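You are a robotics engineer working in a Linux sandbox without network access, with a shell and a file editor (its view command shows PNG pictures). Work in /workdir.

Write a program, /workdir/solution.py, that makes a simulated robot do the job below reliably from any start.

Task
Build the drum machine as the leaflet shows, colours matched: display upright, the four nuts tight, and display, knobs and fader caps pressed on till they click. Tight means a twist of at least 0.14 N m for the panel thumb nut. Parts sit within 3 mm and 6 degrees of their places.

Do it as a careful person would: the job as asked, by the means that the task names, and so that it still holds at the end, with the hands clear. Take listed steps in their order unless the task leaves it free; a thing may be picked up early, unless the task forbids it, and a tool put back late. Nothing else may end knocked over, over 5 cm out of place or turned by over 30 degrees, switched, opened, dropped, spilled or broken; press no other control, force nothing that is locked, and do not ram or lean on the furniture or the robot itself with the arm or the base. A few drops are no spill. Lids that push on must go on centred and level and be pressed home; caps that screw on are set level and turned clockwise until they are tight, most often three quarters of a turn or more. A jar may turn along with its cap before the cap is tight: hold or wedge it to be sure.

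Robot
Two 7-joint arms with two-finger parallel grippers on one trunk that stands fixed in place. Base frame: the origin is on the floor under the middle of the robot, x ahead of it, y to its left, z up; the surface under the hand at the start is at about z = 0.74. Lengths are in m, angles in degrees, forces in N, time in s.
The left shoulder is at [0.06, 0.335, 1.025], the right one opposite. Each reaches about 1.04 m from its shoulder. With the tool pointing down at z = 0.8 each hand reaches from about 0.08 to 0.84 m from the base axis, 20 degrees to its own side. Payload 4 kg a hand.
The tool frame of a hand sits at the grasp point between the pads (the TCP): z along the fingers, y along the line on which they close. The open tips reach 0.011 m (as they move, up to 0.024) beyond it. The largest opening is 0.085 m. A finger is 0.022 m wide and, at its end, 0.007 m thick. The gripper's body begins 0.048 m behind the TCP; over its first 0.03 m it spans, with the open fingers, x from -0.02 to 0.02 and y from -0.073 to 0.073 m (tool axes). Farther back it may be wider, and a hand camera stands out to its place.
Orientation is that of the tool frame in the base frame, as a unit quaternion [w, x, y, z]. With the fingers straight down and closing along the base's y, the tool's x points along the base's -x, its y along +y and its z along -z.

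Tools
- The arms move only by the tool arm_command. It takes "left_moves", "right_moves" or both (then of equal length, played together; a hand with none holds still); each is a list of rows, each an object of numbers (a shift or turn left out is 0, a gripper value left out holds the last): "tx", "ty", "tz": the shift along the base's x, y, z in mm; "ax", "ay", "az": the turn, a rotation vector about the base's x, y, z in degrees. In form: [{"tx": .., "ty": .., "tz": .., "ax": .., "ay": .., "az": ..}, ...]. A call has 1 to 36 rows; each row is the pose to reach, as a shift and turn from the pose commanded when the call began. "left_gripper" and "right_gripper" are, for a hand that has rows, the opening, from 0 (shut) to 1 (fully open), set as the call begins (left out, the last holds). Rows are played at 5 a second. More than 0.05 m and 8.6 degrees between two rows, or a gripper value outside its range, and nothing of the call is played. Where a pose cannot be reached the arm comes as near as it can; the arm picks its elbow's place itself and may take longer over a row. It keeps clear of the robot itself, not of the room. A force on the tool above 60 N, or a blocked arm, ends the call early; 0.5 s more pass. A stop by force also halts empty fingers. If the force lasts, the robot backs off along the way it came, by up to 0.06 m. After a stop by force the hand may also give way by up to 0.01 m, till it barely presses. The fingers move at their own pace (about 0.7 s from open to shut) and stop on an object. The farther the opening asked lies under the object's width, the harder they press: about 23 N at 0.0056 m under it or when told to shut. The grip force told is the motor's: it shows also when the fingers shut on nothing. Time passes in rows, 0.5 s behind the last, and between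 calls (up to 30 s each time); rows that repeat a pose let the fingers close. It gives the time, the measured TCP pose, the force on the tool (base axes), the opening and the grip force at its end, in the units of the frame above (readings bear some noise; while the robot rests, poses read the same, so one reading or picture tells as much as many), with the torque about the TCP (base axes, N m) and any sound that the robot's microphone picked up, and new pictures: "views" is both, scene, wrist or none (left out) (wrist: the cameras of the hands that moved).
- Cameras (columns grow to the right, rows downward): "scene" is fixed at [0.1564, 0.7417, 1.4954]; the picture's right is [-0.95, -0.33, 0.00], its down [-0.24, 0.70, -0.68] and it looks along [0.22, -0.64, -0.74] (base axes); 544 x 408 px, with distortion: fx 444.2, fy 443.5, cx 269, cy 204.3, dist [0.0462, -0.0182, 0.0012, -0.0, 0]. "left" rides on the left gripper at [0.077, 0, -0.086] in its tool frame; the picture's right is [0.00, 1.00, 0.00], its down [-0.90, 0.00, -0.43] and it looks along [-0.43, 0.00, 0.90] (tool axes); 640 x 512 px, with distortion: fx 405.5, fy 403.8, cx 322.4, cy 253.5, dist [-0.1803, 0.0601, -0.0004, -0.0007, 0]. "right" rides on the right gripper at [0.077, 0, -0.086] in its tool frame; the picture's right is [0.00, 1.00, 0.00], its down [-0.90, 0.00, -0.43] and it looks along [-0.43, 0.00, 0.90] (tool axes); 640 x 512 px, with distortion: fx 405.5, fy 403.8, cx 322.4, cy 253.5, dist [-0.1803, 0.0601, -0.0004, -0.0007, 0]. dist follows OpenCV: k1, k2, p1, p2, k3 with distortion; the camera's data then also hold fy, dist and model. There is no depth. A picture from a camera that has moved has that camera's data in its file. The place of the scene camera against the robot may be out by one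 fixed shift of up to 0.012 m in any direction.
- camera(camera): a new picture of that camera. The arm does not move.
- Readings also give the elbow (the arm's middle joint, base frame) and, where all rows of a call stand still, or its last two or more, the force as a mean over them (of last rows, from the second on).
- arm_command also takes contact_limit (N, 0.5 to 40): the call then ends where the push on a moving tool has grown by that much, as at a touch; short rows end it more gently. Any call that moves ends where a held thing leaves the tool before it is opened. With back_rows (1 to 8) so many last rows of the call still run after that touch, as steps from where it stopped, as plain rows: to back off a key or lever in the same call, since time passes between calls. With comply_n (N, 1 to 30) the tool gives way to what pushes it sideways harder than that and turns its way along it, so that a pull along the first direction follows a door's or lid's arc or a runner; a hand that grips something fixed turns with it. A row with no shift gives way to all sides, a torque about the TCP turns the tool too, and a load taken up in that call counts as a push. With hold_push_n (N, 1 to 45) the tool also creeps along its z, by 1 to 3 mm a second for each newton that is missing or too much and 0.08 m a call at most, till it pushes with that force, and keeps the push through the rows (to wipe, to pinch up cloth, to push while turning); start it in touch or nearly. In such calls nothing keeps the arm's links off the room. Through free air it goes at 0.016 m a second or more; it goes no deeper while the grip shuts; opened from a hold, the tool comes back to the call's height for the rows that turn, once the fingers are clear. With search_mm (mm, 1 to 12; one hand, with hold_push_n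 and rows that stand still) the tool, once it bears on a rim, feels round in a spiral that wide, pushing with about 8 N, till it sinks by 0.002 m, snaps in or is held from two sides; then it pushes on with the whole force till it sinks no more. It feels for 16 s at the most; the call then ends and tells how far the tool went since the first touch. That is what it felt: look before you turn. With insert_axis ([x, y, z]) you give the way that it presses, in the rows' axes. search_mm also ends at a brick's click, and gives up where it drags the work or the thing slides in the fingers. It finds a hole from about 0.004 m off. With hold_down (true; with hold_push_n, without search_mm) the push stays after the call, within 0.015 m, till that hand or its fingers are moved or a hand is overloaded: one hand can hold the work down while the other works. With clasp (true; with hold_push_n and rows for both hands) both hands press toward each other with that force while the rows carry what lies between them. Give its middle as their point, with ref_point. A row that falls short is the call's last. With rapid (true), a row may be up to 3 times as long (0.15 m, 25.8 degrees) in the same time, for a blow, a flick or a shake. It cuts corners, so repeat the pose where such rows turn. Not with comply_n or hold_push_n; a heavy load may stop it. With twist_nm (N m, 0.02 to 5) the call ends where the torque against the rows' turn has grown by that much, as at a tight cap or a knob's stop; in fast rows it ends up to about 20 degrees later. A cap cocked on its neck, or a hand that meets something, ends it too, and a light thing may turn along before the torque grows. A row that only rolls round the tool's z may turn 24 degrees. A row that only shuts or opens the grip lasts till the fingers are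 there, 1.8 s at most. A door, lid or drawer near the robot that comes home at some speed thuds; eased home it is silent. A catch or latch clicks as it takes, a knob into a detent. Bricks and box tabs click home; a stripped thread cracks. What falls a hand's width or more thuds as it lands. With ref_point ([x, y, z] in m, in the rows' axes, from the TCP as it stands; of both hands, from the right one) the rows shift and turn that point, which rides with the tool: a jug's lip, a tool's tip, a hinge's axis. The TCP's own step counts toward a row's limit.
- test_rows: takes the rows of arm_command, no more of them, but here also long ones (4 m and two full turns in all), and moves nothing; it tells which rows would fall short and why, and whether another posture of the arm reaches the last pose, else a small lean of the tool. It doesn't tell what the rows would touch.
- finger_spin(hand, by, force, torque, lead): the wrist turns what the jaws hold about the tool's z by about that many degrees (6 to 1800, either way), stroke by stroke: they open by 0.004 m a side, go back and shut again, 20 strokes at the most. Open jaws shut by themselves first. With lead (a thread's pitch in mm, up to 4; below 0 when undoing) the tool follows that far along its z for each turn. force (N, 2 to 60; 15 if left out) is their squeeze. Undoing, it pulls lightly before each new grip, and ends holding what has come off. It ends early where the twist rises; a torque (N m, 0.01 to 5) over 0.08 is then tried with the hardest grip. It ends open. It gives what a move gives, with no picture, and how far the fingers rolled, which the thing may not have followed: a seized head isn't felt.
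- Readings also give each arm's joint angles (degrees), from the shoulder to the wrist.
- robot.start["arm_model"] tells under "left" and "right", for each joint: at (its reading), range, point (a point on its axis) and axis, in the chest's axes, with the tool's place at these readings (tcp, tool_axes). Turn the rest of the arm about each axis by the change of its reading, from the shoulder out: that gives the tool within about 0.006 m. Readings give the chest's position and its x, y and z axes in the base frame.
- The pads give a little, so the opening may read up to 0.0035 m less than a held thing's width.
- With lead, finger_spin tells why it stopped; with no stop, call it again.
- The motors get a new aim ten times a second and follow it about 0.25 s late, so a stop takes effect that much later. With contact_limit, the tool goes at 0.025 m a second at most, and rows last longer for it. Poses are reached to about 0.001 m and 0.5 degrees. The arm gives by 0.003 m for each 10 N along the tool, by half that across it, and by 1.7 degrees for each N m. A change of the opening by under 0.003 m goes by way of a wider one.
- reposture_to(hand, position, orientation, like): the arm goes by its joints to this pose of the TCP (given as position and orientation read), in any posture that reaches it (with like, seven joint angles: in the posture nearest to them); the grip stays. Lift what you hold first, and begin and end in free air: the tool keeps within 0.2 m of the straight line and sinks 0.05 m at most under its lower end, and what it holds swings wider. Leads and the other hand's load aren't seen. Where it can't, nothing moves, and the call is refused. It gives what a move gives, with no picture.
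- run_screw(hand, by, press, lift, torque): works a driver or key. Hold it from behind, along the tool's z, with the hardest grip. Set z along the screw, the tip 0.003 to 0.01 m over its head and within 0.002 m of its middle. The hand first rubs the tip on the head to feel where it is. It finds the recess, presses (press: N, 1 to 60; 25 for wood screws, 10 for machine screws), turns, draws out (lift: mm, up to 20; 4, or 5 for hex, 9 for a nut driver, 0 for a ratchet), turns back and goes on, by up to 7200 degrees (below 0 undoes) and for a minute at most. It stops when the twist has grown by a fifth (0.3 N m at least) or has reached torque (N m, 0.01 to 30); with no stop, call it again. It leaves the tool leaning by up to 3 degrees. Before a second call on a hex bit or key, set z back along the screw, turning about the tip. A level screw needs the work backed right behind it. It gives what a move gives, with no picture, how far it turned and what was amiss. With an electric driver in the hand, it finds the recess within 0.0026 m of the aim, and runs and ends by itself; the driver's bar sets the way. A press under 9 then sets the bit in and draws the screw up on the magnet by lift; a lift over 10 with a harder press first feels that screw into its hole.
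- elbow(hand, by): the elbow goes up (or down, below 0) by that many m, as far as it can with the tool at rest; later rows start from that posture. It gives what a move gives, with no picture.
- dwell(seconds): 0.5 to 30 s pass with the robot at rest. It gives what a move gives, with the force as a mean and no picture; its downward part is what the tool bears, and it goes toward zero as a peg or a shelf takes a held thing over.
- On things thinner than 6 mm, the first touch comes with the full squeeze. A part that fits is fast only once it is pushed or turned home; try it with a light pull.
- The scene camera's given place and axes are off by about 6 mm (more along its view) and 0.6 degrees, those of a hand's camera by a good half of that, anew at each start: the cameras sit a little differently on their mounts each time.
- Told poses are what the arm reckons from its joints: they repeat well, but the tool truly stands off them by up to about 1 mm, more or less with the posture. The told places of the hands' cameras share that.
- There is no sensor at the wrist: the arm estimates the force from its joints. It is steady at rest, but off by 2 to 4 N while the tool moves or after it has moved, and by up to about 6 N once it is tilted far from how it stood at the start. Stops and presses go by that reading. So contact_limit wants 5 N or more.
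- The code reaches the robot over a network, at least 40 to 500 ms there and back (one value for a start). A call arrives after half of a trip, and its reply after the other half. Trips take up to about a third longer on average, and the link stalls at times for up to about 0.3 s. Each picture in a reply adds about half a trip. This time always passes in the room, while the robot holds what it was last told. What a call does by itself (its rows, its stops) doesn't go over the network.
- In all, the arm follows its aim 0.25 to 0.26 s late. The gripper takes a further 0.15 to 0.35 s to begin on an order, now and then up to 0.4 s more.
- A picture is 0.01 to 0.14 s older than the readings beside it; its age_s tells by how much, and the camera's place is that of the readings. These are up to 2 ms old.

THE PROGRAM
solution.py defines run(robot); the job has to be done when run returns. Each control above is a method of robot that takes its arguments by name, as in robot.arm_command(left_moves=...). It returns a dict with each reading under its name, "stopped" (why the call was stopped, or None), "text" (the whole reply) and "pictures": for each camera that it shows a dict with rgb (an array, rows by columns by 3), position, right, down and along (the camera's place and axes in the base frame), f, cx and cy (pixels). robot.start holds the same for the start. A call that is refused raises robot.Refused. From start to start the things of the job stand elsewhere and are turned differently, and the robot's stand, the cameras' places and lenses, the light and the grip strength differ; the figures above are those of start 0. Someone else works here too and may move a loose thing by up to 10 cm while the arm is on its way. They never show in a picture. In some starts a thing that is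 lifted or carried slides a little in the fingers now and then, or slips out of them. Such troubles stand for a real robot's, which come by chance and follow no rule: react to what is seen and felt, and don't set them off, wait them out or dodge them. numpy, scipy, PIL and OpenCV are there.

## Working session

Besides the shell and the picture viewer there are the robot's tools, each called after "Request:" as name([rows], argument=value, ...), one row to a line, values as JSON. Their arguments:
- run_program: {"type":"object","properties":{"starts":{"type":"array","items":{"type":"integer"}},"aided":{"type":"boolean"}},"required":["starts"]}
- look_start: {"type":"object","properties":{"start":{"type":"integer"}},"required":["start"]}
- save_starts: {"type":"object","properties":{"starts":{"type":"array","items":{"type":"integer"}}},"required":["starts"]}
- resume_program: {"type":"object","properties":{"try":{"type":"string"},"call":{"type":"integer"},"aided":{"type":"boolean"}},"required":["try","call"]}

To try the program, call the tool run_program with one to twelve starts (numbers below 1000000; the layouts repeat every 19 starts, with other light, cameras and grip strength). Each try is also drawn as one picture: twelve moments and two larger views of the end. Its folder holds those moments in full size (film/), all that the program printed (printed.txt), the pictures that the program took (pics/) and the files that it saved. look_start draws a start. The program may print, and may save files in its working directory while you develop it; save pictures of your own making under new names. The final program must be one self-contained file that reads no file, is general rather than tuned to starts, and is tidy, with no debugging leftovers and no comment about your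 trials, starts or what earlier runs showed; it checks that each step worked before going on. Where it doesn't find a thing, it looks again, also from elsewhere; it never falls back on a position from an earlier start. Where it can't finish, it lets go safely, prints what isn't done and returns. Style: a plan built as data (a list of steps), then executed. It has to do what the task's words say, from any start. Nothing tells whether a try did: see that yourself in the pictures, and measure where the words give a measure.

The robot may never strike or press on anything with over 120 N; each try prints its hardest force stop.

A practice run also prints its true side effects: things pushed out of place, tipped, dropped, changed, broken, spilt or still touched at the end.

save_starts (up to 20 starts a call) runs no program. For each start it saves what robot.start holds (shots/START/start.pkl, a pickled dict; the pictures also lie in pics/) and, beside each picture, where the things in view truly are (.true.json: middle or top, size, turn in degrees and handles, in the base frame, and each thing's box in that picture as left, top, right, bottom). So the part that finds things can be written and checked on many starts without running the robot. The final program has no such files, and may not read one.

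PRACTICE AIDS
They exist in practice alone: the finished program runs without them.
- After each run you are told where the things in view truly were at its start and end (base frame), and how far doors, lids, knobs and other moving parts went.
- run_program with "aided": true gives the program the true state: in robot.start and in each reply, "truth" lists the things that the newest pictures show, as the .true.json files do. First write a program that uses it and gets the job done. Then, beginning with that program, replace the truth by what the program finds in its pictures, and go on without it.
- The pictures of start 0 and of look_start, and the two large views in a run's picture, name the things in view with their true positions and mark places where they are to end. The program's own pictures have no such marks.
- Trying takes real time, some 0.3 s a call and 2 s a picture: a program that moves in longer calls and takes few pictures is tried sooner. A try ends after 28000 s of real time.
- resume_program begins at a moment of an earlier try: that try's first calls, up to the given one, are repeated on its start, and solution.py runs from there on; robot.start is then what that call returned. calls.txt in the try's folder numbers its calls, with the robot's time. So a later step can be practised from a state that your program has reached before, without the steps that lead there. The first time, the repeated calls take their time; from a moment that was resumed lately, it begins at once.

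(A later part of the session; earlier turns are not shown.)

```bash
cd /workdir; ls; wc -l src/*.py dev/*.py; cat dev/build.sh
```

```text
__pycache__
dev
pics
runs
shots
solution.py
src
start0
view
    82 src/10_geometry.py
    90 src/20_shapes.py
    46 src/24_colour.py
   200 src/26_kit.py
   195 src/30_camera.py
   205 src/40_bench.py
   164 src/42_recognise.py
    29 src/45_relief.py
   197 src/50_arm.py
   202 src/60_rig.py
    40 dev/cal0.py
    29 dev/devkit.py
    25 dev/dims.py
    22 dev/dims1.py
    28 dev/dims2.py
    20 dev/dims3.py
    16 dev/dims4.py
    14 dev/dims5.py
    58 dev/dk.py
    35 dev/exp1.py
    58 dev/exp2.py
    84 dev/exp3.py
    58 dev/exp4.py
    54 dev/exp5.py
    58 dev/exp6.py
    10 dev/exp7.py
    28 dev/exp8.py
     7 dev/exp9.py
    43 dev/expbase.py
    55 dev/fit0.py
    19 dev/geo.py
    27 dev/lib0.py
    16 dev/mont.py
    15 dev/montage.py
    14 dev/sheet.py
     7 dev/t_ik.py
    17 dev/t_rec.py
    11 dev/tab.py
  2278 total
#!/bin/bash
# usage: build.sh [experiment.py]
cd /workdir
if [ -n "$1" ]; then cat src/[0-8]*.py dev/devkit.py "$1" > solution.py; else cat src/*.py > solution.py; fi
python3 -m py_compile solution.py
```

```bash
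cd /workdir; cat src/00* src/10_geometry.py src/20_shapes.py src/24_colour.py 2>/dev/null
```

```text
import itertools
from dataclasses import dataclass, field
from functools import cache, cached_property

import cv2
import numpy as np
from scipy.spatial.transform import Rotation

MM = 0.001
X, Y, Z = np.eye(3)
HANDS = ("left", "right")


class Setback(Exception):
    """A step did not work out as meant."""


# ---------------------------------------------------------------- frames

def unit(v):
    v = np.asarray(v, float)
    return v / (np.linalg.norm(v, axis=-1, keepdims=True) + 1e-12)


def frame(rot=None, pos=(0, 0, 0)):
    pose = np.eye(4)
    if rot is not None:
        pose[:3, :3] = rot
    pose[:3, 3] = pos
    return pose


def turn(axis, degrees):
    return Rotation.from_rotvec(unit(axis) * degrees, degrees=True).as_matrix()


def turn_vector(rot):
    return Rotation.from_matrix(rot).as_rotvec(degrees=True)


def shift(x=0.0, y=0.0, z=0.0):
    return frame(None, (x, y, z))


def inverse(pose):
    return frame(pose[:3, :3].T, -pose[:3, :3].T @ pose[:3, 3])


def carry(pose, points):
    return np.asarray(points) @ pose[:3, :3].T + pose[:3, 3]


def nudge(pose, step):
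    """The pose moved in its own axes by a shift (m) and a rotation vector (rad)."""
    return pose @ frame(cv2.Rodrigues(np.array(step[3:6], float))[0], step[:3])


def blend(a, b, share):
    spin = turn_vector(b[:3, :3] @ a[:3, :3].T)
    return frame(turn(spin, np.linalg.norm(spin) * share) @ a[:3, :3], a[:3, 3] + (b[:3, 3] - a[:3, 3]) * share)


def twist_of(pose):
    """The step that nudges the identity into this pose."""
    return np.r_[pose[:3, 3], np.radians(turn_vector(pose[:3, :3]))]


def heading(pose):
    return np.degrees(np.arctan2(pose[1, 0] - pose[0, 1], pose[0, 0] + pose[1, 1]))


def tilt(pose):
    return np.degrees(np.arccos(np.clip(pose[2, 2], -1, 1)))


def level(pose):
    return frame(turn(Z, heading(pose)), pose[:3, 3])


def gap(a, b):
    """Distance (m) and angle (degrees) between two poses."""
    return np.linalg.norm(a[:3, 3] - b[:3, 3]), np.linalg.norm(turn_vector(a[:3, :3] @ b[:3, :3].T))


# ---------------------------------------------------------------- shapes

def oblong(width, depth, x=0.0, y=0.0):
    return np.array([[-1, -1], [1, -1], [1, 1], [-1, 1]]) * [width / 2, depth / 2] + [x, y]


def circle(diameter, x=0.0, y=0.0, corners=32):
    a = np.arange(corners) * 2 * np.pi / corners
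    return np.c_[np.cos(a), np.sin(a)] * diameter / 2 + [x, y]


def at_height(outline, z):
    return np.c_[outline, np.full(len(outline), z)] * MM


class Solid:
    """A convex body between two level outlines, in mm. `plain` ones hide things but show no edges."""

    def __init__(self, outline, bottom, top, upper=None, plain=False):
        low, high = at_height(outline, bottom), at_height(outline if upper is None else upper, top)
        low2, high2 = np.roll(low, -1, 0), np.roll(high, -1, 0)
        sides = unit(np.cross(low2 - low, high - low))
        self.corners = np.r_[low, high]
        self.centre = self.corners.mean(0)
        self.radius = np.linalg.norm(self.corners - self.centre, axis=1).max()
        self.normals = np.r_[sides, [Z, -Z]]
        self.offsets = np.r_[(sides * low).sum(1), top * MM, -bottom * MM]
        self.edges = []
        for i in range(0 if plain else len(low)):
            self.edges += [(low[i], low2[i], sides[i], -Z, False), (high[i], high2[i], sides[i], Z, False),
                           (low[i], high[i], sides[i], sides[i - 1], len(low) > 8)]

    def depth(self, points):
        """How far the points lie inside; negative outside."""
        return (self.offsets - points @ self.normals.T).min(-1)

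    def hides(self, points, eye):
        room = self.offsets - 0.00005 - points @ self.normals.T
        rate = (eye - points) @ self.normals.T
        with np.errstate(divide="ignore", invalid="ignore"):
            t = room / rate
        enter = np.where(rate < 0, t, 0).max(1)
        leave = np.where(rate > 0, t, 1).min(1)
        return (np.maximum(enter, 0) < leave) & ~((rate == 0) & (room < 0)).any(1)


class Shape:
    """Solids and flat marks, with points spread along all their edges."""

    def __init__(self, solids, marks=(), spacing=1.5):
        self.solids = solids
        self.marks = [Solid(outline + 1.5 * unit(outline - outline.mean(0)), z - 1, z, plain=True) for outline, z, _ in marks]
        self.corners = np.concatenate([s.corners for s in solids])
        edges = [e for s in solids for e in s.edges]
        for outline, z, facing in marks:
            ring = at_height(outline, z)
            edges += [(a, b, Z * facing, Z * facing, False) for a, b in zip(ring, np.roll(ring, -1, 0))]
        rows, owed = [], 0.0
        for a, b, first, second, smooth in edges:
            share = np.linalg.norm(b - a) / (spacing * MM)
            if smooth:
                count = max(1, round(share))
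            else:
                count = int(owed + share + 0.5)
                owed += share - count
            for k in range(count):
                rows.append(np.r_[a + (b - a) * (k + 0.5) / count, unit(b - a), first, second, smooth])
        rows = np.array(rows)
        self.points, self.along, self.first, self.second = (rows[:, i:i + 3] for i in (0, 3, 6, 9))
        self.smooth = rows[:, 12] > 0

    def hidden(self, points, eye, solids=None):
        hidden = np.zeros(len(points), bool)
        sight = unit(eye - points)
        for solid in solids or self.solids:
            offset = solid.centre - points
            near = np.flatnonzero(~hidden & ((offset ** 2).sum(1) - (offset * sight).sum(1) ** 2 < solid.radius ** 2))
            if len(near):
                hidden[near] = solid.hides(points[near], eye)
        return hidden

    def visible(self, eye):
        """Indices of the edge points seen from `eye`, and which of them lie on an outline."""
        a = (self.first * (eye - self.points)).sum(1) > 0
        b = (self.second * (eye - self.points)).sum(1) > 0
        index = np.flatnonzero(np.where(self.smooth, a != b, a | b))
        index = index[~self.hidden(self.points[index], eye)]
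        return index, (a != b)[index]


# ---------------------------------------------------------------- colours
# A tint is (log red/green, log blue/green); light is log green. A colour cast only shifts them.

UNSEEN, OTHER, BLUE_MAT, WOOD, CREAM, BLACK, RED, ORANGE, YELLOW, GREEN, BLUE = LABELS = range(11)
BACKDROPS = {BLUE_MAT: (-0.14, 0.10, 0.0), WOOD: (0.11, -0.28, 0.19), CREAM: (0.04, -0.13, 0.33)}
HUES = {RED: (-32, 25), ORANGE: (-68, -32), YELLOW: (-104, -68), GREEN: (-172, -112), BLUE: (95, 160)}


def tint_and_light(rgb):
    logs = np.log(cv2.GaussianBlur(rgb.astype(np.float32), (0, 0), 0.7) + 8)
    return logs[..., [0, 2]] - logs[..., 1:2], logs[..., 1]


def find_cast(views):
    """The shift of tints under which these pictures of one camera show mat, table and panel."""
    tints = np.concatenate([tint_and_light(v.rgb)[0][v.clear & (v.rgb[..., 1] > 70) & (v.rgb.max(2) < 250)] for v in views])
    bins = np.linspace(-0.41, 0.41, 42)
    counts = [np.histogram2d(*(tints[::7] - known[:2]).T, (bins, bins))[0] for known in BACKDROPS.values()]
    votes = sum(np.sqrt(cv2.GaussianBlur(count, (0, 0), 1.2)) for count in counts)
    casts = np.stack(np.meshgrid(*[bins[1:] - 0.01] * 2, indexing="ij"), -1).reshape(-1, 2)
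    return casts[np.argmax(votes.ravel() * np.exp(-0.5 * (casts ** 2).sum(1) / 0.35 ** 2))]


def balance(rgb, clear, cast):
    """Tint and light of each pixel, with the cast taken out and the lit mat at light 0."""
    tint, light = tint_and_light(rgb)
    tint -= cast
    lit = clear & (light > 4.2)
    tints, lights = tint[lit][::7], light[lit][::7]
    levels = np.concatenate([lights[np.linalg.norm(tints - known[:2], axis=1) < 0.06] - known[2] for known in BACKDROPS.values()])
    return tint, light - (np.percentile(levels, 60) if len(levels) > 300 else 4.95)


def label_colours(tint, light):
    labels = np.full(light.shape, OTHER, np.uint8)
    strength = np.linalg.norm(tint, axis=-1)
    hue = np.degrees(np.arctan2(tint[..., 1], tint[..., 0]))
    distances = np.stack([np.linalg.norm(tint - known[:2], axis=-1) for known in BACKDROPS.values()])
    for k, (label, known) in enumerate(BACKDROPS.items()):
        labels[(distances.argmin(0) == k) & (distances[k] < 0.13) & (light > known[2] - (0.5 if label == CREAM else 1.2))] = label
    labels[(light < -1.25) | ((light < -0.3) & (np.linalg.norm(tint - [0, -0.02], axis=-1) < 0.085))] = BLACK
    for label, (low, high) in HUES.items():
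        labels[(hue > low) & (hue <= high) & (strength > {BLUE: 0.34, GREEN: 0.22}.get(label, 0.52))] = label
    return labels
```

```bash
cd /workdir; cat src/26_kit.py src/30_camera.py
```

```text
# ---------------------------------------------------------------- the kit, in mm
# Axes as in the leaflet's view from above: x to the right, y to the rear, z up.
# Board and panel have their origin in the middle of the top face, the rest in the middle of the foot.

POSTS = [(-112, 72), (112, 72), (112, -72), (-112, -72)]
PAD_COLUMNS = {"red": -72, "orange": -28, "yellow": 16}
PAD_ROWS = {"rear": -6, "front": -50}
STEMS = [(x, y) for y in PAD_ROWS.values() for x in PAD_COLUMNS.values()]
SHAFTS = {"red": (-74, 46), "yellow": (-40, 46), "green": (-6, 46), "blue": (28, 46)}
HEADER = (69, 46)
LEVERS = {"low": (47, -40), "mid": (68, -12), "high": (89, -28)}
BOARD_IN_CASE, PANEL_IN_CASE = 14, 29
NAME_ON_CASE = (-108, -28, -85, 16)     # from x, to x, y and z of the lettering on the front wall
THREAD_PITCH = 0.5


def peg(outline, tip, bottom, shoulder, top):
    return [Solid(outline, bottom, shoulder), Solid(outline, shoulder, top, tip)]


def case_shape():
    solids = [Solid(oblong(9, 171.8, x, 0), 0, 24.8) for x in (-130.4, 130.4)]
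    solids += [Solid(oblong(250, 3, 0, y), 0, 26) for y in (-83.5, 83.5)]
    solids += [Solid(oblong(3, 164, x, 0), 0, 26) for x in (-123.5, 123.5)]
    solids += [Solid(oblong(246, 166), 0, 6.7, plain=True)]
    for x, y in POSTS:
        solids += [Solid(circle(11, x, y, 6), 6, 12, plain=True)] + peg(circle(5.2, x, y), circle(3.2, x, y), 12, 37.8, 40.1)
    return Shape(solids, [(oblong(243.8, 163.8), 6.8, 1)], spacing=2)


def board_shape():
    solids = [Solid(oblong(240, 160), -2, 0), Solid(oblong(22, 7, *HEADER), 0, 6)]
    solids += [Solid(oblong(16, 7, x, 21), 0, 2) for x in (-60, -20, 20)]
    for at in STEMS:
        solids += peg(oblong(13, 13, *at), oblong(9.2, 9.2, *at), 0, 4.5, 8.4)
    for at in SHAFTS.values():
        solids += [Solid(oblong(13.8, 13.8, *at), 0, 7)] + peg(circle(5.8, *at), circle(3.6, *at), 7, 24, 27.8)
    for x, y in LEVERS.values():
        solids += [Solid(oblong(8.8, 55.8, x, -28), 0, 7.8), Solid(oblong(2.8, 5.8, x, y), 7.8, 23.2)]
    return Shape(solids, [(circle(6, *at), 0, 1) for at in POSTS], spacing=2.5)


def panel_shape():
    solids = [Solid(oblong(250, 170), -3, 0)]
    for x in (-112, 112):
        solids += [Solid(oblong(8, 68, x, 0), 21, 29, plain=True)]
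        solids += [Solid(oblong(8, 8, x, y), 0, 21, plain=True) for y in (-30, 30)]
    marks = [circle(5.2, *at) for at in POSTS] + [oblong(28.1, 28.1, *at) for at in STEMS]
    marks += [circle(d, *at) for at in SHAFTS.values() for d in (9, 21.2, 25.8)]
    marks += [oblong(38.4, 24.4, *HEADER)] + [oblong(5.4, 47.5, x, -28) for x, _ in LEVERS.values()]
    return Shape(solids, [(m, 0, 1) for m in marks], spacing=2.5)


@dataclass
class Sign:
    """Two patches (mm) on a part's top or underside, and by how much the first is lighter, or redder, than the second."""
    inner: np.ndarray
    outer: np.ndarray
    z: float
    contrast: float
    redness: bool = False


def dots(width, depth, x=0.0, y=0.0):
    return np.array(list(itertools.product(np.linspace(-0.5, 0.5, 13), np.linspace(-0.5, 0.5, 7)))) * [width, depth] + [x, y]


@dataclass(eq=False)
class Kind:
    name: str
    shape: Shape
    colours: tuple
    grips: dict = None      # the tool's turn about the part's z: the width between the jaws there; the best first
    tips: tuple = None      # where the finger tips hold it when it is put in place, in mm
    turns: tuple = (0,)     # the turns under which it looks and fits the same; None if it is round
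    rest: float = 0.0       # how far over its seat the hand brings it without force
    push: float = 0.0       # the force that makes it click
    signs: tuple = ()

    @cached_property
    def middle(self):
        return (self.shape.corners.max(0) + self.shape.corners.min(0)) / 2

    @cached_property
    def size(self):
        return np.ptp(self.shape.corners, axis=0)

    @cached_property
    def core(self):
        """The middle of its largest piece."""
        return max(self.shape.solids, key=lambda solid: np.ptp(solid.corners, axis=0).prod()).centre


def all_round(width):
    return dict.fromkeys(range(0, 360, 15), width)


def rails(x, length, top):
    return Kind("rails", Shape([Solid(oblong(11, length, at, 0), top - 12, top) for at in (-x, x)], spacing=20), (WOOD,))


MAT_HEIGHT = 0.0087
MAT = Kind("mat", Shape([Solid(oblong(846, 328), -8.7, 0)], spacing=5), (BLUE_MAT,))
CASE = Kind("case", case_shape(), (BLACK, OTHER, ORANGE), grips={0: 0.003, 180: 0.003})
BOARD = Kind("board", board_shape(), (GREEN,), grips={90: 0.057, 270: 0.057}, tips=(-6, -6, 1), rest=-0.0005)
PANEL = Kind("panel", panel_shape(), (CREAM,), grips={90: 0.016, 270: 0.016}, tips=(-6, -6, -4), rest=0.0115)
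RAILS = {BOARD: rails(70, 146, -2), PANEL: rails(95, 158, -3)}
PAD = Kind(
    "pad", Shape([Solid(oblong(31.2, 31.2), 0, 2.5)] + peg(oblong(25.9, 25.9), oblong(22.4, 22.4), 2.5, 17.2, 20.7), spacing=1.2),
    (RED, ORANGE, YELLOW), grips=dict.fromkeys((0, 90, 180, 270), 0.026), tips=(0, 0, 8), turns=(0, 90, 180, 270))
DISPLAY = Kind(
    "display", Shape([Solid(oblong(35.5, 21.8), 0, 9), Solid(oblong(35.5, 21.8), 9, 17.2)],
                     [(oblong(30.2, 2.5, 0, -8), 17.2, 1), (oblong(22.6, 7.6), 0, -1)], spacing=1),
    (BLACK,), grips={0: 0.022, 180: 0.022, 90: 0.036, 270: 0.036}, tips=(0, 0, 5), rest=0.0035, push=16,
    signs=(Sign(dots(26, 1, 0, -8), dots(26, 1, 0, 8.5), 17.2, 0.6), Sign(dots(22, 9, 0, 1), dots(30, 0, 0, 9.7), 17.2, 0.15, True),
           Sign(dots(22, 9), dots(30, 0, 0, 9.7), 0, 0, True)))
NUT = Kind(
    "nut", Shape([Solid(circle(11.7), 0, 4), Solid(circle(19.5), 4, 12.8)], [(circle(5.4), 12.8, 1), (circle(5.4), 0, -1)], spacing=0.8),
    (YELLOW,), grips=all_round(0.019), tips=(0, 0, 3.5), turns=None, rest=0.0015,
    signs=(Sign(circle(2.5), circle(9), 12.8, -0.5), Sign(circle(2.5), circle(8.5), 0, -0.5)))
KNOB = Kind(
    "knob", Shape([Solid(circle(17.5), 0, 16.6), Solid(circle(15.4), 16.6, 18.1)], spacing=0.8),
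    (RED, YELLOW, GREEN, BLUE), grips=all_round(0.018), tips=(0, 0, 5), turns=None, rest=0.002, push=13,
    signs=(Sign(circle(3), circle(11), 18.1, 0), Sign(circle(3), circle(12), 0, -0.4)))
CAP = Kind(
    "fader cap", Shape([Solid(oblong(11.6, 19.6), 0, 15)], [(oblong(11, 2), 15, 1)], spacing=0.8),
    (BLACK,), grips={0: 0.020, 180: 0.020, 90: 0.012, 270: 0.012}, tips=(0, 0, 4), turns=(0, 180), rest=0.0015, push=15,
    signs=(Sign(dots(8, 0.6), np.r_[dots(8, 2, 0, -5), dots(8, 2, 0, 5)], 15, 0.5),))
SMALL_KINDS = (PAD, DISPLAY, NUT, KNOB, CAP)


@dataclass(eq=False)
class Thing:
    kind: Kind              # None for a patch of colour that has not been looked at closely
    pose: np.ndarray
    colour: int = OTHER
    breadth: float = 0.0
    fitted: bool = False

    @property
    def place(self):
        return carry(self.pose, self.kind.middle) if self.kind else self.pose[:3, 3]

    def covers(self, points, eye, solids=None):
        """Which points this thing hides from the eye."""
        back = inverse(self.pose)
        return self.kind.shape.hidden(carry(back, points), carry(back, eye), solids)

    def spans(self, points, margin=0.0):
        """Which points lie within its outline from above."""
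        return (np.abs(carry(inverse(level(self.pose)), points)[..., :2]) < self.kind.size[:2] / 2 + margin).all(-1)


# ---------------------------------------------------------------- the gripper, in its tool frame

STROKE = 0.085


def tip_reach(width):
    """How far the finger tips stand beyond the TCP at this opening."""
    return 0.0237 - 0.0572 + np.sqrt(0.0572 ** 2 - (width / 2 - 0.007) ** 2)


def finger_shape(width):
    tip, half = tip_reach(width) / MM, width / 2 / MM
    solids = []
    for side in (-1, 1):
        pad = side * (half + 3.3)
        solids += peg(oblong(22, 6.6, 0, pad), oblong(18, 6.6, 0, pad), tip - 37.5, tip - 2.5, tip)
        solids += [Solid(oblong(15, 7, 0, side * (half + 10.1)), tip - 42, tip - 6.5, plain=True),
                   Solid(oblong(38, 75, 0, side * 40), tip - 95, tip - 38, oblong(28, 24, 0, side * (half + 12.5)), plain=True)]
    return Shape(solids, spacing=1)


HAND_BODY = [Solid(oblong(40, 146), -78, -48), Solid(circle(76, corners=12), -125, -78), Solid(oblong(25, 40, -40.5, 0), -122, -80),
             Solid(oblong(62, 46, 66, 0), -115, -80), Solid(oblong(128, 96, 16, 0), -180, -125), Solid(circle(92, corners=12), -310, -180)]


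def skin(solids, spacing):
    """Points all over these solids."""
    found = []
    for solid in solids:
        low, high = solid.corners.min(0), solid.corners.max(0)
        axes = [np.linspace(a, b, 2 + int((b - a) / spacing)) for a, b in zip(low, high)]
        points = np.stack(np.meshgrid(*axes), -1).reshape(-1, 3)
        depth = solid.depth(points)
        found += [solid.corners, points[(depth > -1e-6) & (depth < spacing / 2)]]
    return np.concatenate(found)


BODY_SKIN = skin(HAND_BODY, 0.014)


@cache
def finger_skins(millimetres):
    """Close points on the finger ends, and wider ones on the links and the hand behind them."""
    solids = finger_shape(millimetres * MM).solids
    return skin(solids[:3] + solids[4:7], 0.0035), np.r_[skin([solids[3], solids[7]], 0.014), BODY_SKIN]


# ---------------------------------------------------------------- pictures and model fitting

class View:
    """One picture of a hand camera, with the camera's place and the fingers that stand in it."""

    def __init__(self, picture, arm):
        self.arm, self.rgb = arm, picture["rgb"]
        self.lens = np.array([[picture["f"], 0, picture["cx"]], [0, picture["fy"], picture["cy"]], [0, 0, 1]])
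        self.dist = np.array(picture["dist"], float)
        self.told = camera_frame(picture)
        self.tool = self.told @ inverse(arm.mount)
        self.fingers = finger_shape(arm.width)
        self.tone = cv2.GaussianBlur(16 * np.sqrt(self.rgb.astype(np.float32) + 4), (0, 0), 0.6)

    @property
    def pose(self):
        return self.told @ self.arm.mount_error

    @property
    def eye(self):
        return self.pose[:3, 3]

    @cached_property
    def clear(self):
        """The pixels that the gripper leaves free."""
        mask = np.ones(self.rgb.shape[:2], np.uint8)
        for solid in self.fingers.solids:
            ends = carry(inverse(self.pose) @ self.tool, solid.corners)
            points = (ends[:, None, None] + (ends[None] - ends[:, None])[:, :, None] * np.linspace(0, 1, 9)[:, None]).reshape(-1, 3)
            points = points[np.linalg.norm(points[:, :2], axis=1) < 1.5 * points[:, 2]]
            cv2.fillConvexPoly(mask, cv2.convexHull(self.pixels(points).round().astype(np.int32)), 0)
        return cv2.erode(mask, np.ones((9, 9), np.uint8)) > 0

    @cached_property
    def balanced(self):
        return balance(self.rgb, self.clear, self.arm.cast)

    @cached_property
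    def labels(self):
        return label_colours(*self.balanced) * self.clear

    def refresh(self):
        """Drops what was worked out before the camera was calibrated."""
        for name in ("clear", "balanced", "labels"):
            vars(self).pop(name, None)

    def pixels(self, points):
        """Pixels of points that are given in the camera's frame."""
        x, y = np.moveaxis(points[..., :2] / np.maximum(points[..., 2:], 1e-3), -1, 0)
        k1, k2, p1, p2, k3 = self.dist
        r = x * x + y * y
        gain = 1 + r * (k1 + r * (k2 + r * k3))
        bent = np.stack([x * gain + 2 * p1 * x * y + p2 * (r + 2 * x * x), y * gain + p1 * (r + 2 * y * y) + 2 * p2 * x * y], -1)
        return bent * self.lens.diagonal()[:2] + self.lens[:2, 2]

    def project(self, points):
        return self.pixels(carry(inverse(self.pose), points))

    def rays(self, pixels):
        flat = cv2.undistortPointsIter(np.asarray(pixels, float).reshape(-1, 1, 2), self.lens, self.dist, None, None,
                                       (cv2.TERM_CRITERIA_COUNT, 20, 0))[:, 0]
        return unit(np.c_[flat, np.ones(len(flat))]) @ self.pose[:3, :3].T

    def on_level(self, pixels, z):
        rays = self.rays(pixels)
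        return self.eye + rays * (z - self.eye[2]) / np.minimum(rays[:, 2:], -1e-3)

    def in_frame(self, pixels, margin=4):
        size = np.array(self.rgb.shape[1::-1])
        return ((pixels > margin) & (pixels < size - 1 - margin)).all(-1)

    def shows(self, points):
        """Which points lie in the picture and not behind a finger."""
        to_tool = inverse(self.tool)
        return self.in_frame(self.project(points)) & ~self.fingers.hidden(carry(to_tool, points), carry(to_tool, self.eye))

    def labels_at(self, points):
        seen = carry(inverse(self.pose), points)
        pixels = self.pixels(seen)
        inside = self.in_frame(pixels, 1) & (seen[..., 2] > 0.02)
        column, row = np.moveaxis(np.where(inside[..., None], pixels, 0).round().astype(int), -1, 0)
        return self.labels[row, column] * inside

    def sample(self, image, pixels):
        pixels = pixels.astype(np.float32)
        return cv2.remap(image, pixels[..., 0], pixels[..., 1], cv2.INTER_CUBIC, borderMode=cv2.BORDER_REPLICATE)

    def edges(self, shape, pose, reach, cover=()):
        """Where the picture has edges within `reach` pixels of those of the posed shape."""
        index, outline = shape.visible(carry(inverse(pose), self.eye))
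        points = carry(pose, shape.points[index])
        keep = self.in_frame(self.project(points)) if shape is self.fingers else self.shows(points)
        for thing in cover:
            keep &= ~thing.covers(points, self.eye)
        index, outline, points = index[keep], outline[keep], points[keep]
        if not len(index):
            return Edges(self, np.zeros((0, 3)), np.zeros((0, 2)), np.zeros((0, 2)), np.zeros(0), outline)
        pixels = self.project(points)
        along = unit(self.project(points + 1e-4 * shape.along[index] @ pose[:3, :3].T) - pixels)
        across = along[:, ::-1] * [-1, 1]
        steps = np.arange(-reach - 1, reach + 1.01, 0.5)
        line = pixels[:, None] + steps[:, None] * across[:, None]
        profile = sum(self.sample(self.tone, line + k * along[:, None]) for k in (-1, 0, 1)) / 3
        slope = np.linalg.norm(profile[:, 2:] - profile[:, :-2], axis=2)
        before, here, after, steps = slope[:, :-2], slope[:, 1:-1], slope[:, 2:], steps[2:-2]
        merit = np.where((here >= before) & (here > after), np.minimum(here, 25) * np.exp(-(steps / reach) ** 2), 0)
        best = np.arange(len(index)), merit.argmax(1)
        weight = np.clip((here[best] - 4) / 12, 0, 1) * (merit[best] > 0)
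        fine = 0.25 * (before - after)[best] / np.minimum((before - 2 * here + after)[best], -1e-6)
        offset = np.where(weight > 0, steps[best[1]] + fine, 0)
        return Edges(self, shape.points[index], pixels + offset[:, None] * across, across, weight, outline)


@dataclass
class Edges:
    view: View
    points: np.ndarray
    found: np.ndarray
    across: np.ndarray
    weight: np.ndarray
    outline: np.ndarray

    def misses(self, pose, camera=None):
        seen = carry(inverse(self.view.pose if camera is None else camera) @ pose, self.points)
        return ((self.view.pixels(seen) - self.found) * self.across).sum(1)


def camera_frame(picture):
    u, _, vt = np.linalg.svd(np.c_[picture["right"], picture["down"], picture["along"]])
    return frame(u @ vt, picture["position"])


def robust_step(misses, weight, scale, stiffness, drift=0.0):
    """One Gauss-Newton step that discounts outliers; `stiffness` pulls `drift` back to zero."""
    count = len(stiffness)
    start = misses(np.zeros(count))
    slopes = np.stack([(misses(probe) - start) / 1e-5 for probe in 1e-5 * np.eye(count)], 1)
    step = np.zeros(count)
    for _ in range(4):
        weighted = slopes.T * (weight / (1 + ((start + slopes @ step) / scale) ** 2))
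        step = -np.linalg.solve(weighted @ slopes + np.diag(stiffness), weighted @ start + stiffness * drift)
    return step


FREE = np.array([1e4, 1e4, 1e4, 200, 200, 200])
FLAT = np.array([1e4, 1e4, 1e12, 1e10, 1e10, 200])
LEVEL = np.array([1e4, 1e4, 1e4, 1e10, 1e10, 200])
UPRIGHT = np.array([1e12, 1e12, 1e4, 1e10, 1e10, 1e10])


def track(views, shape, pose, reaches=(4, 3, 2, 1.5), stiffness=FREE, cover=(), pivot=None):
    """Fits the shape's edges to the pictures; gives the pose and the share of its edges that were found there.

    The stiffness holds along the axes of `pivot`, or else along the shape's own. `cover` are things that may hide it.
    """
    lever = np.eye(4) if pivot is None else inverse(pose) @ pivot

    def moved(step):
        return nudge(pose @ lever, step) @ inverse(lever)

    for reach in reaches:
        found = [view.edges(shape, pose, reach, cover) for view in views]
        weight = np.concatenate([e.weight for e in found])
        if weight.sum() < 8:
            return pose, 0.0
        pose = moved(robust_step(lambda step: np.concatenate([e.misses(moved(step)) for e in found]), weight, reach / 3, stiffness))
    misses = np.concatenate([e.misses(pose) for e in found])
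    return pose, float(np.mean(weight * np.exp(-0.5 * (misses / 0.7) ** 2)))


def calibrate(arm, views, shape, poses):
    """Finds how the hand's camera truly sits on its mount, from its own fingers and one thing seen from several sides.

    `poses` are the fits of that thing in the single pictures. Gives its pose in all of them together.
    """
    stiffness = np.r_[[5e3] * 3, [2e3] * 3, FREE, [2e8] * 3, [5e5] * 3]
    pose, slack = poses[0], np.zeros(6)
    things = [view.edges(shape, own, 1.5) for view, own in zip(views, poses)]
    for count, reach in enumerate((16, 12, 8, 5, 3, 2, 1.5, 1.5)):
        if count > 3:
            things = [view.edges(shape, pose, reach) for view in views]
        fingers = [view.edges(view.fingers, nudge(view.tool, slack), reach) for view in views]

        def misses(step):
            error, moved = nudge(arm.mount_error, step[:6]), nudge(pose, step[6:12])
            return np.concatenate([e.misses(moved, e.view.told @ error) for e in things] +
                                  [e.misses(nudge(e.view.tool, slack + step[12:]), e.view.told @ error) for e in fingers])

        weight = np.concatenate([e.weight for e in things] + [e.weight * e.outline for e in fingers])
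        drift = np.r_[twist_of(arm.mount_error), np.zeros(6), slack]
        step = robust_step(misses, weight, reach / 3, stiffness, drift)
        arm.mount_error, pose, slack = nudge(arm.mount_error, step[:6]), nudge(pose, step[6:12]), slack + step[12:]
    return pose
```

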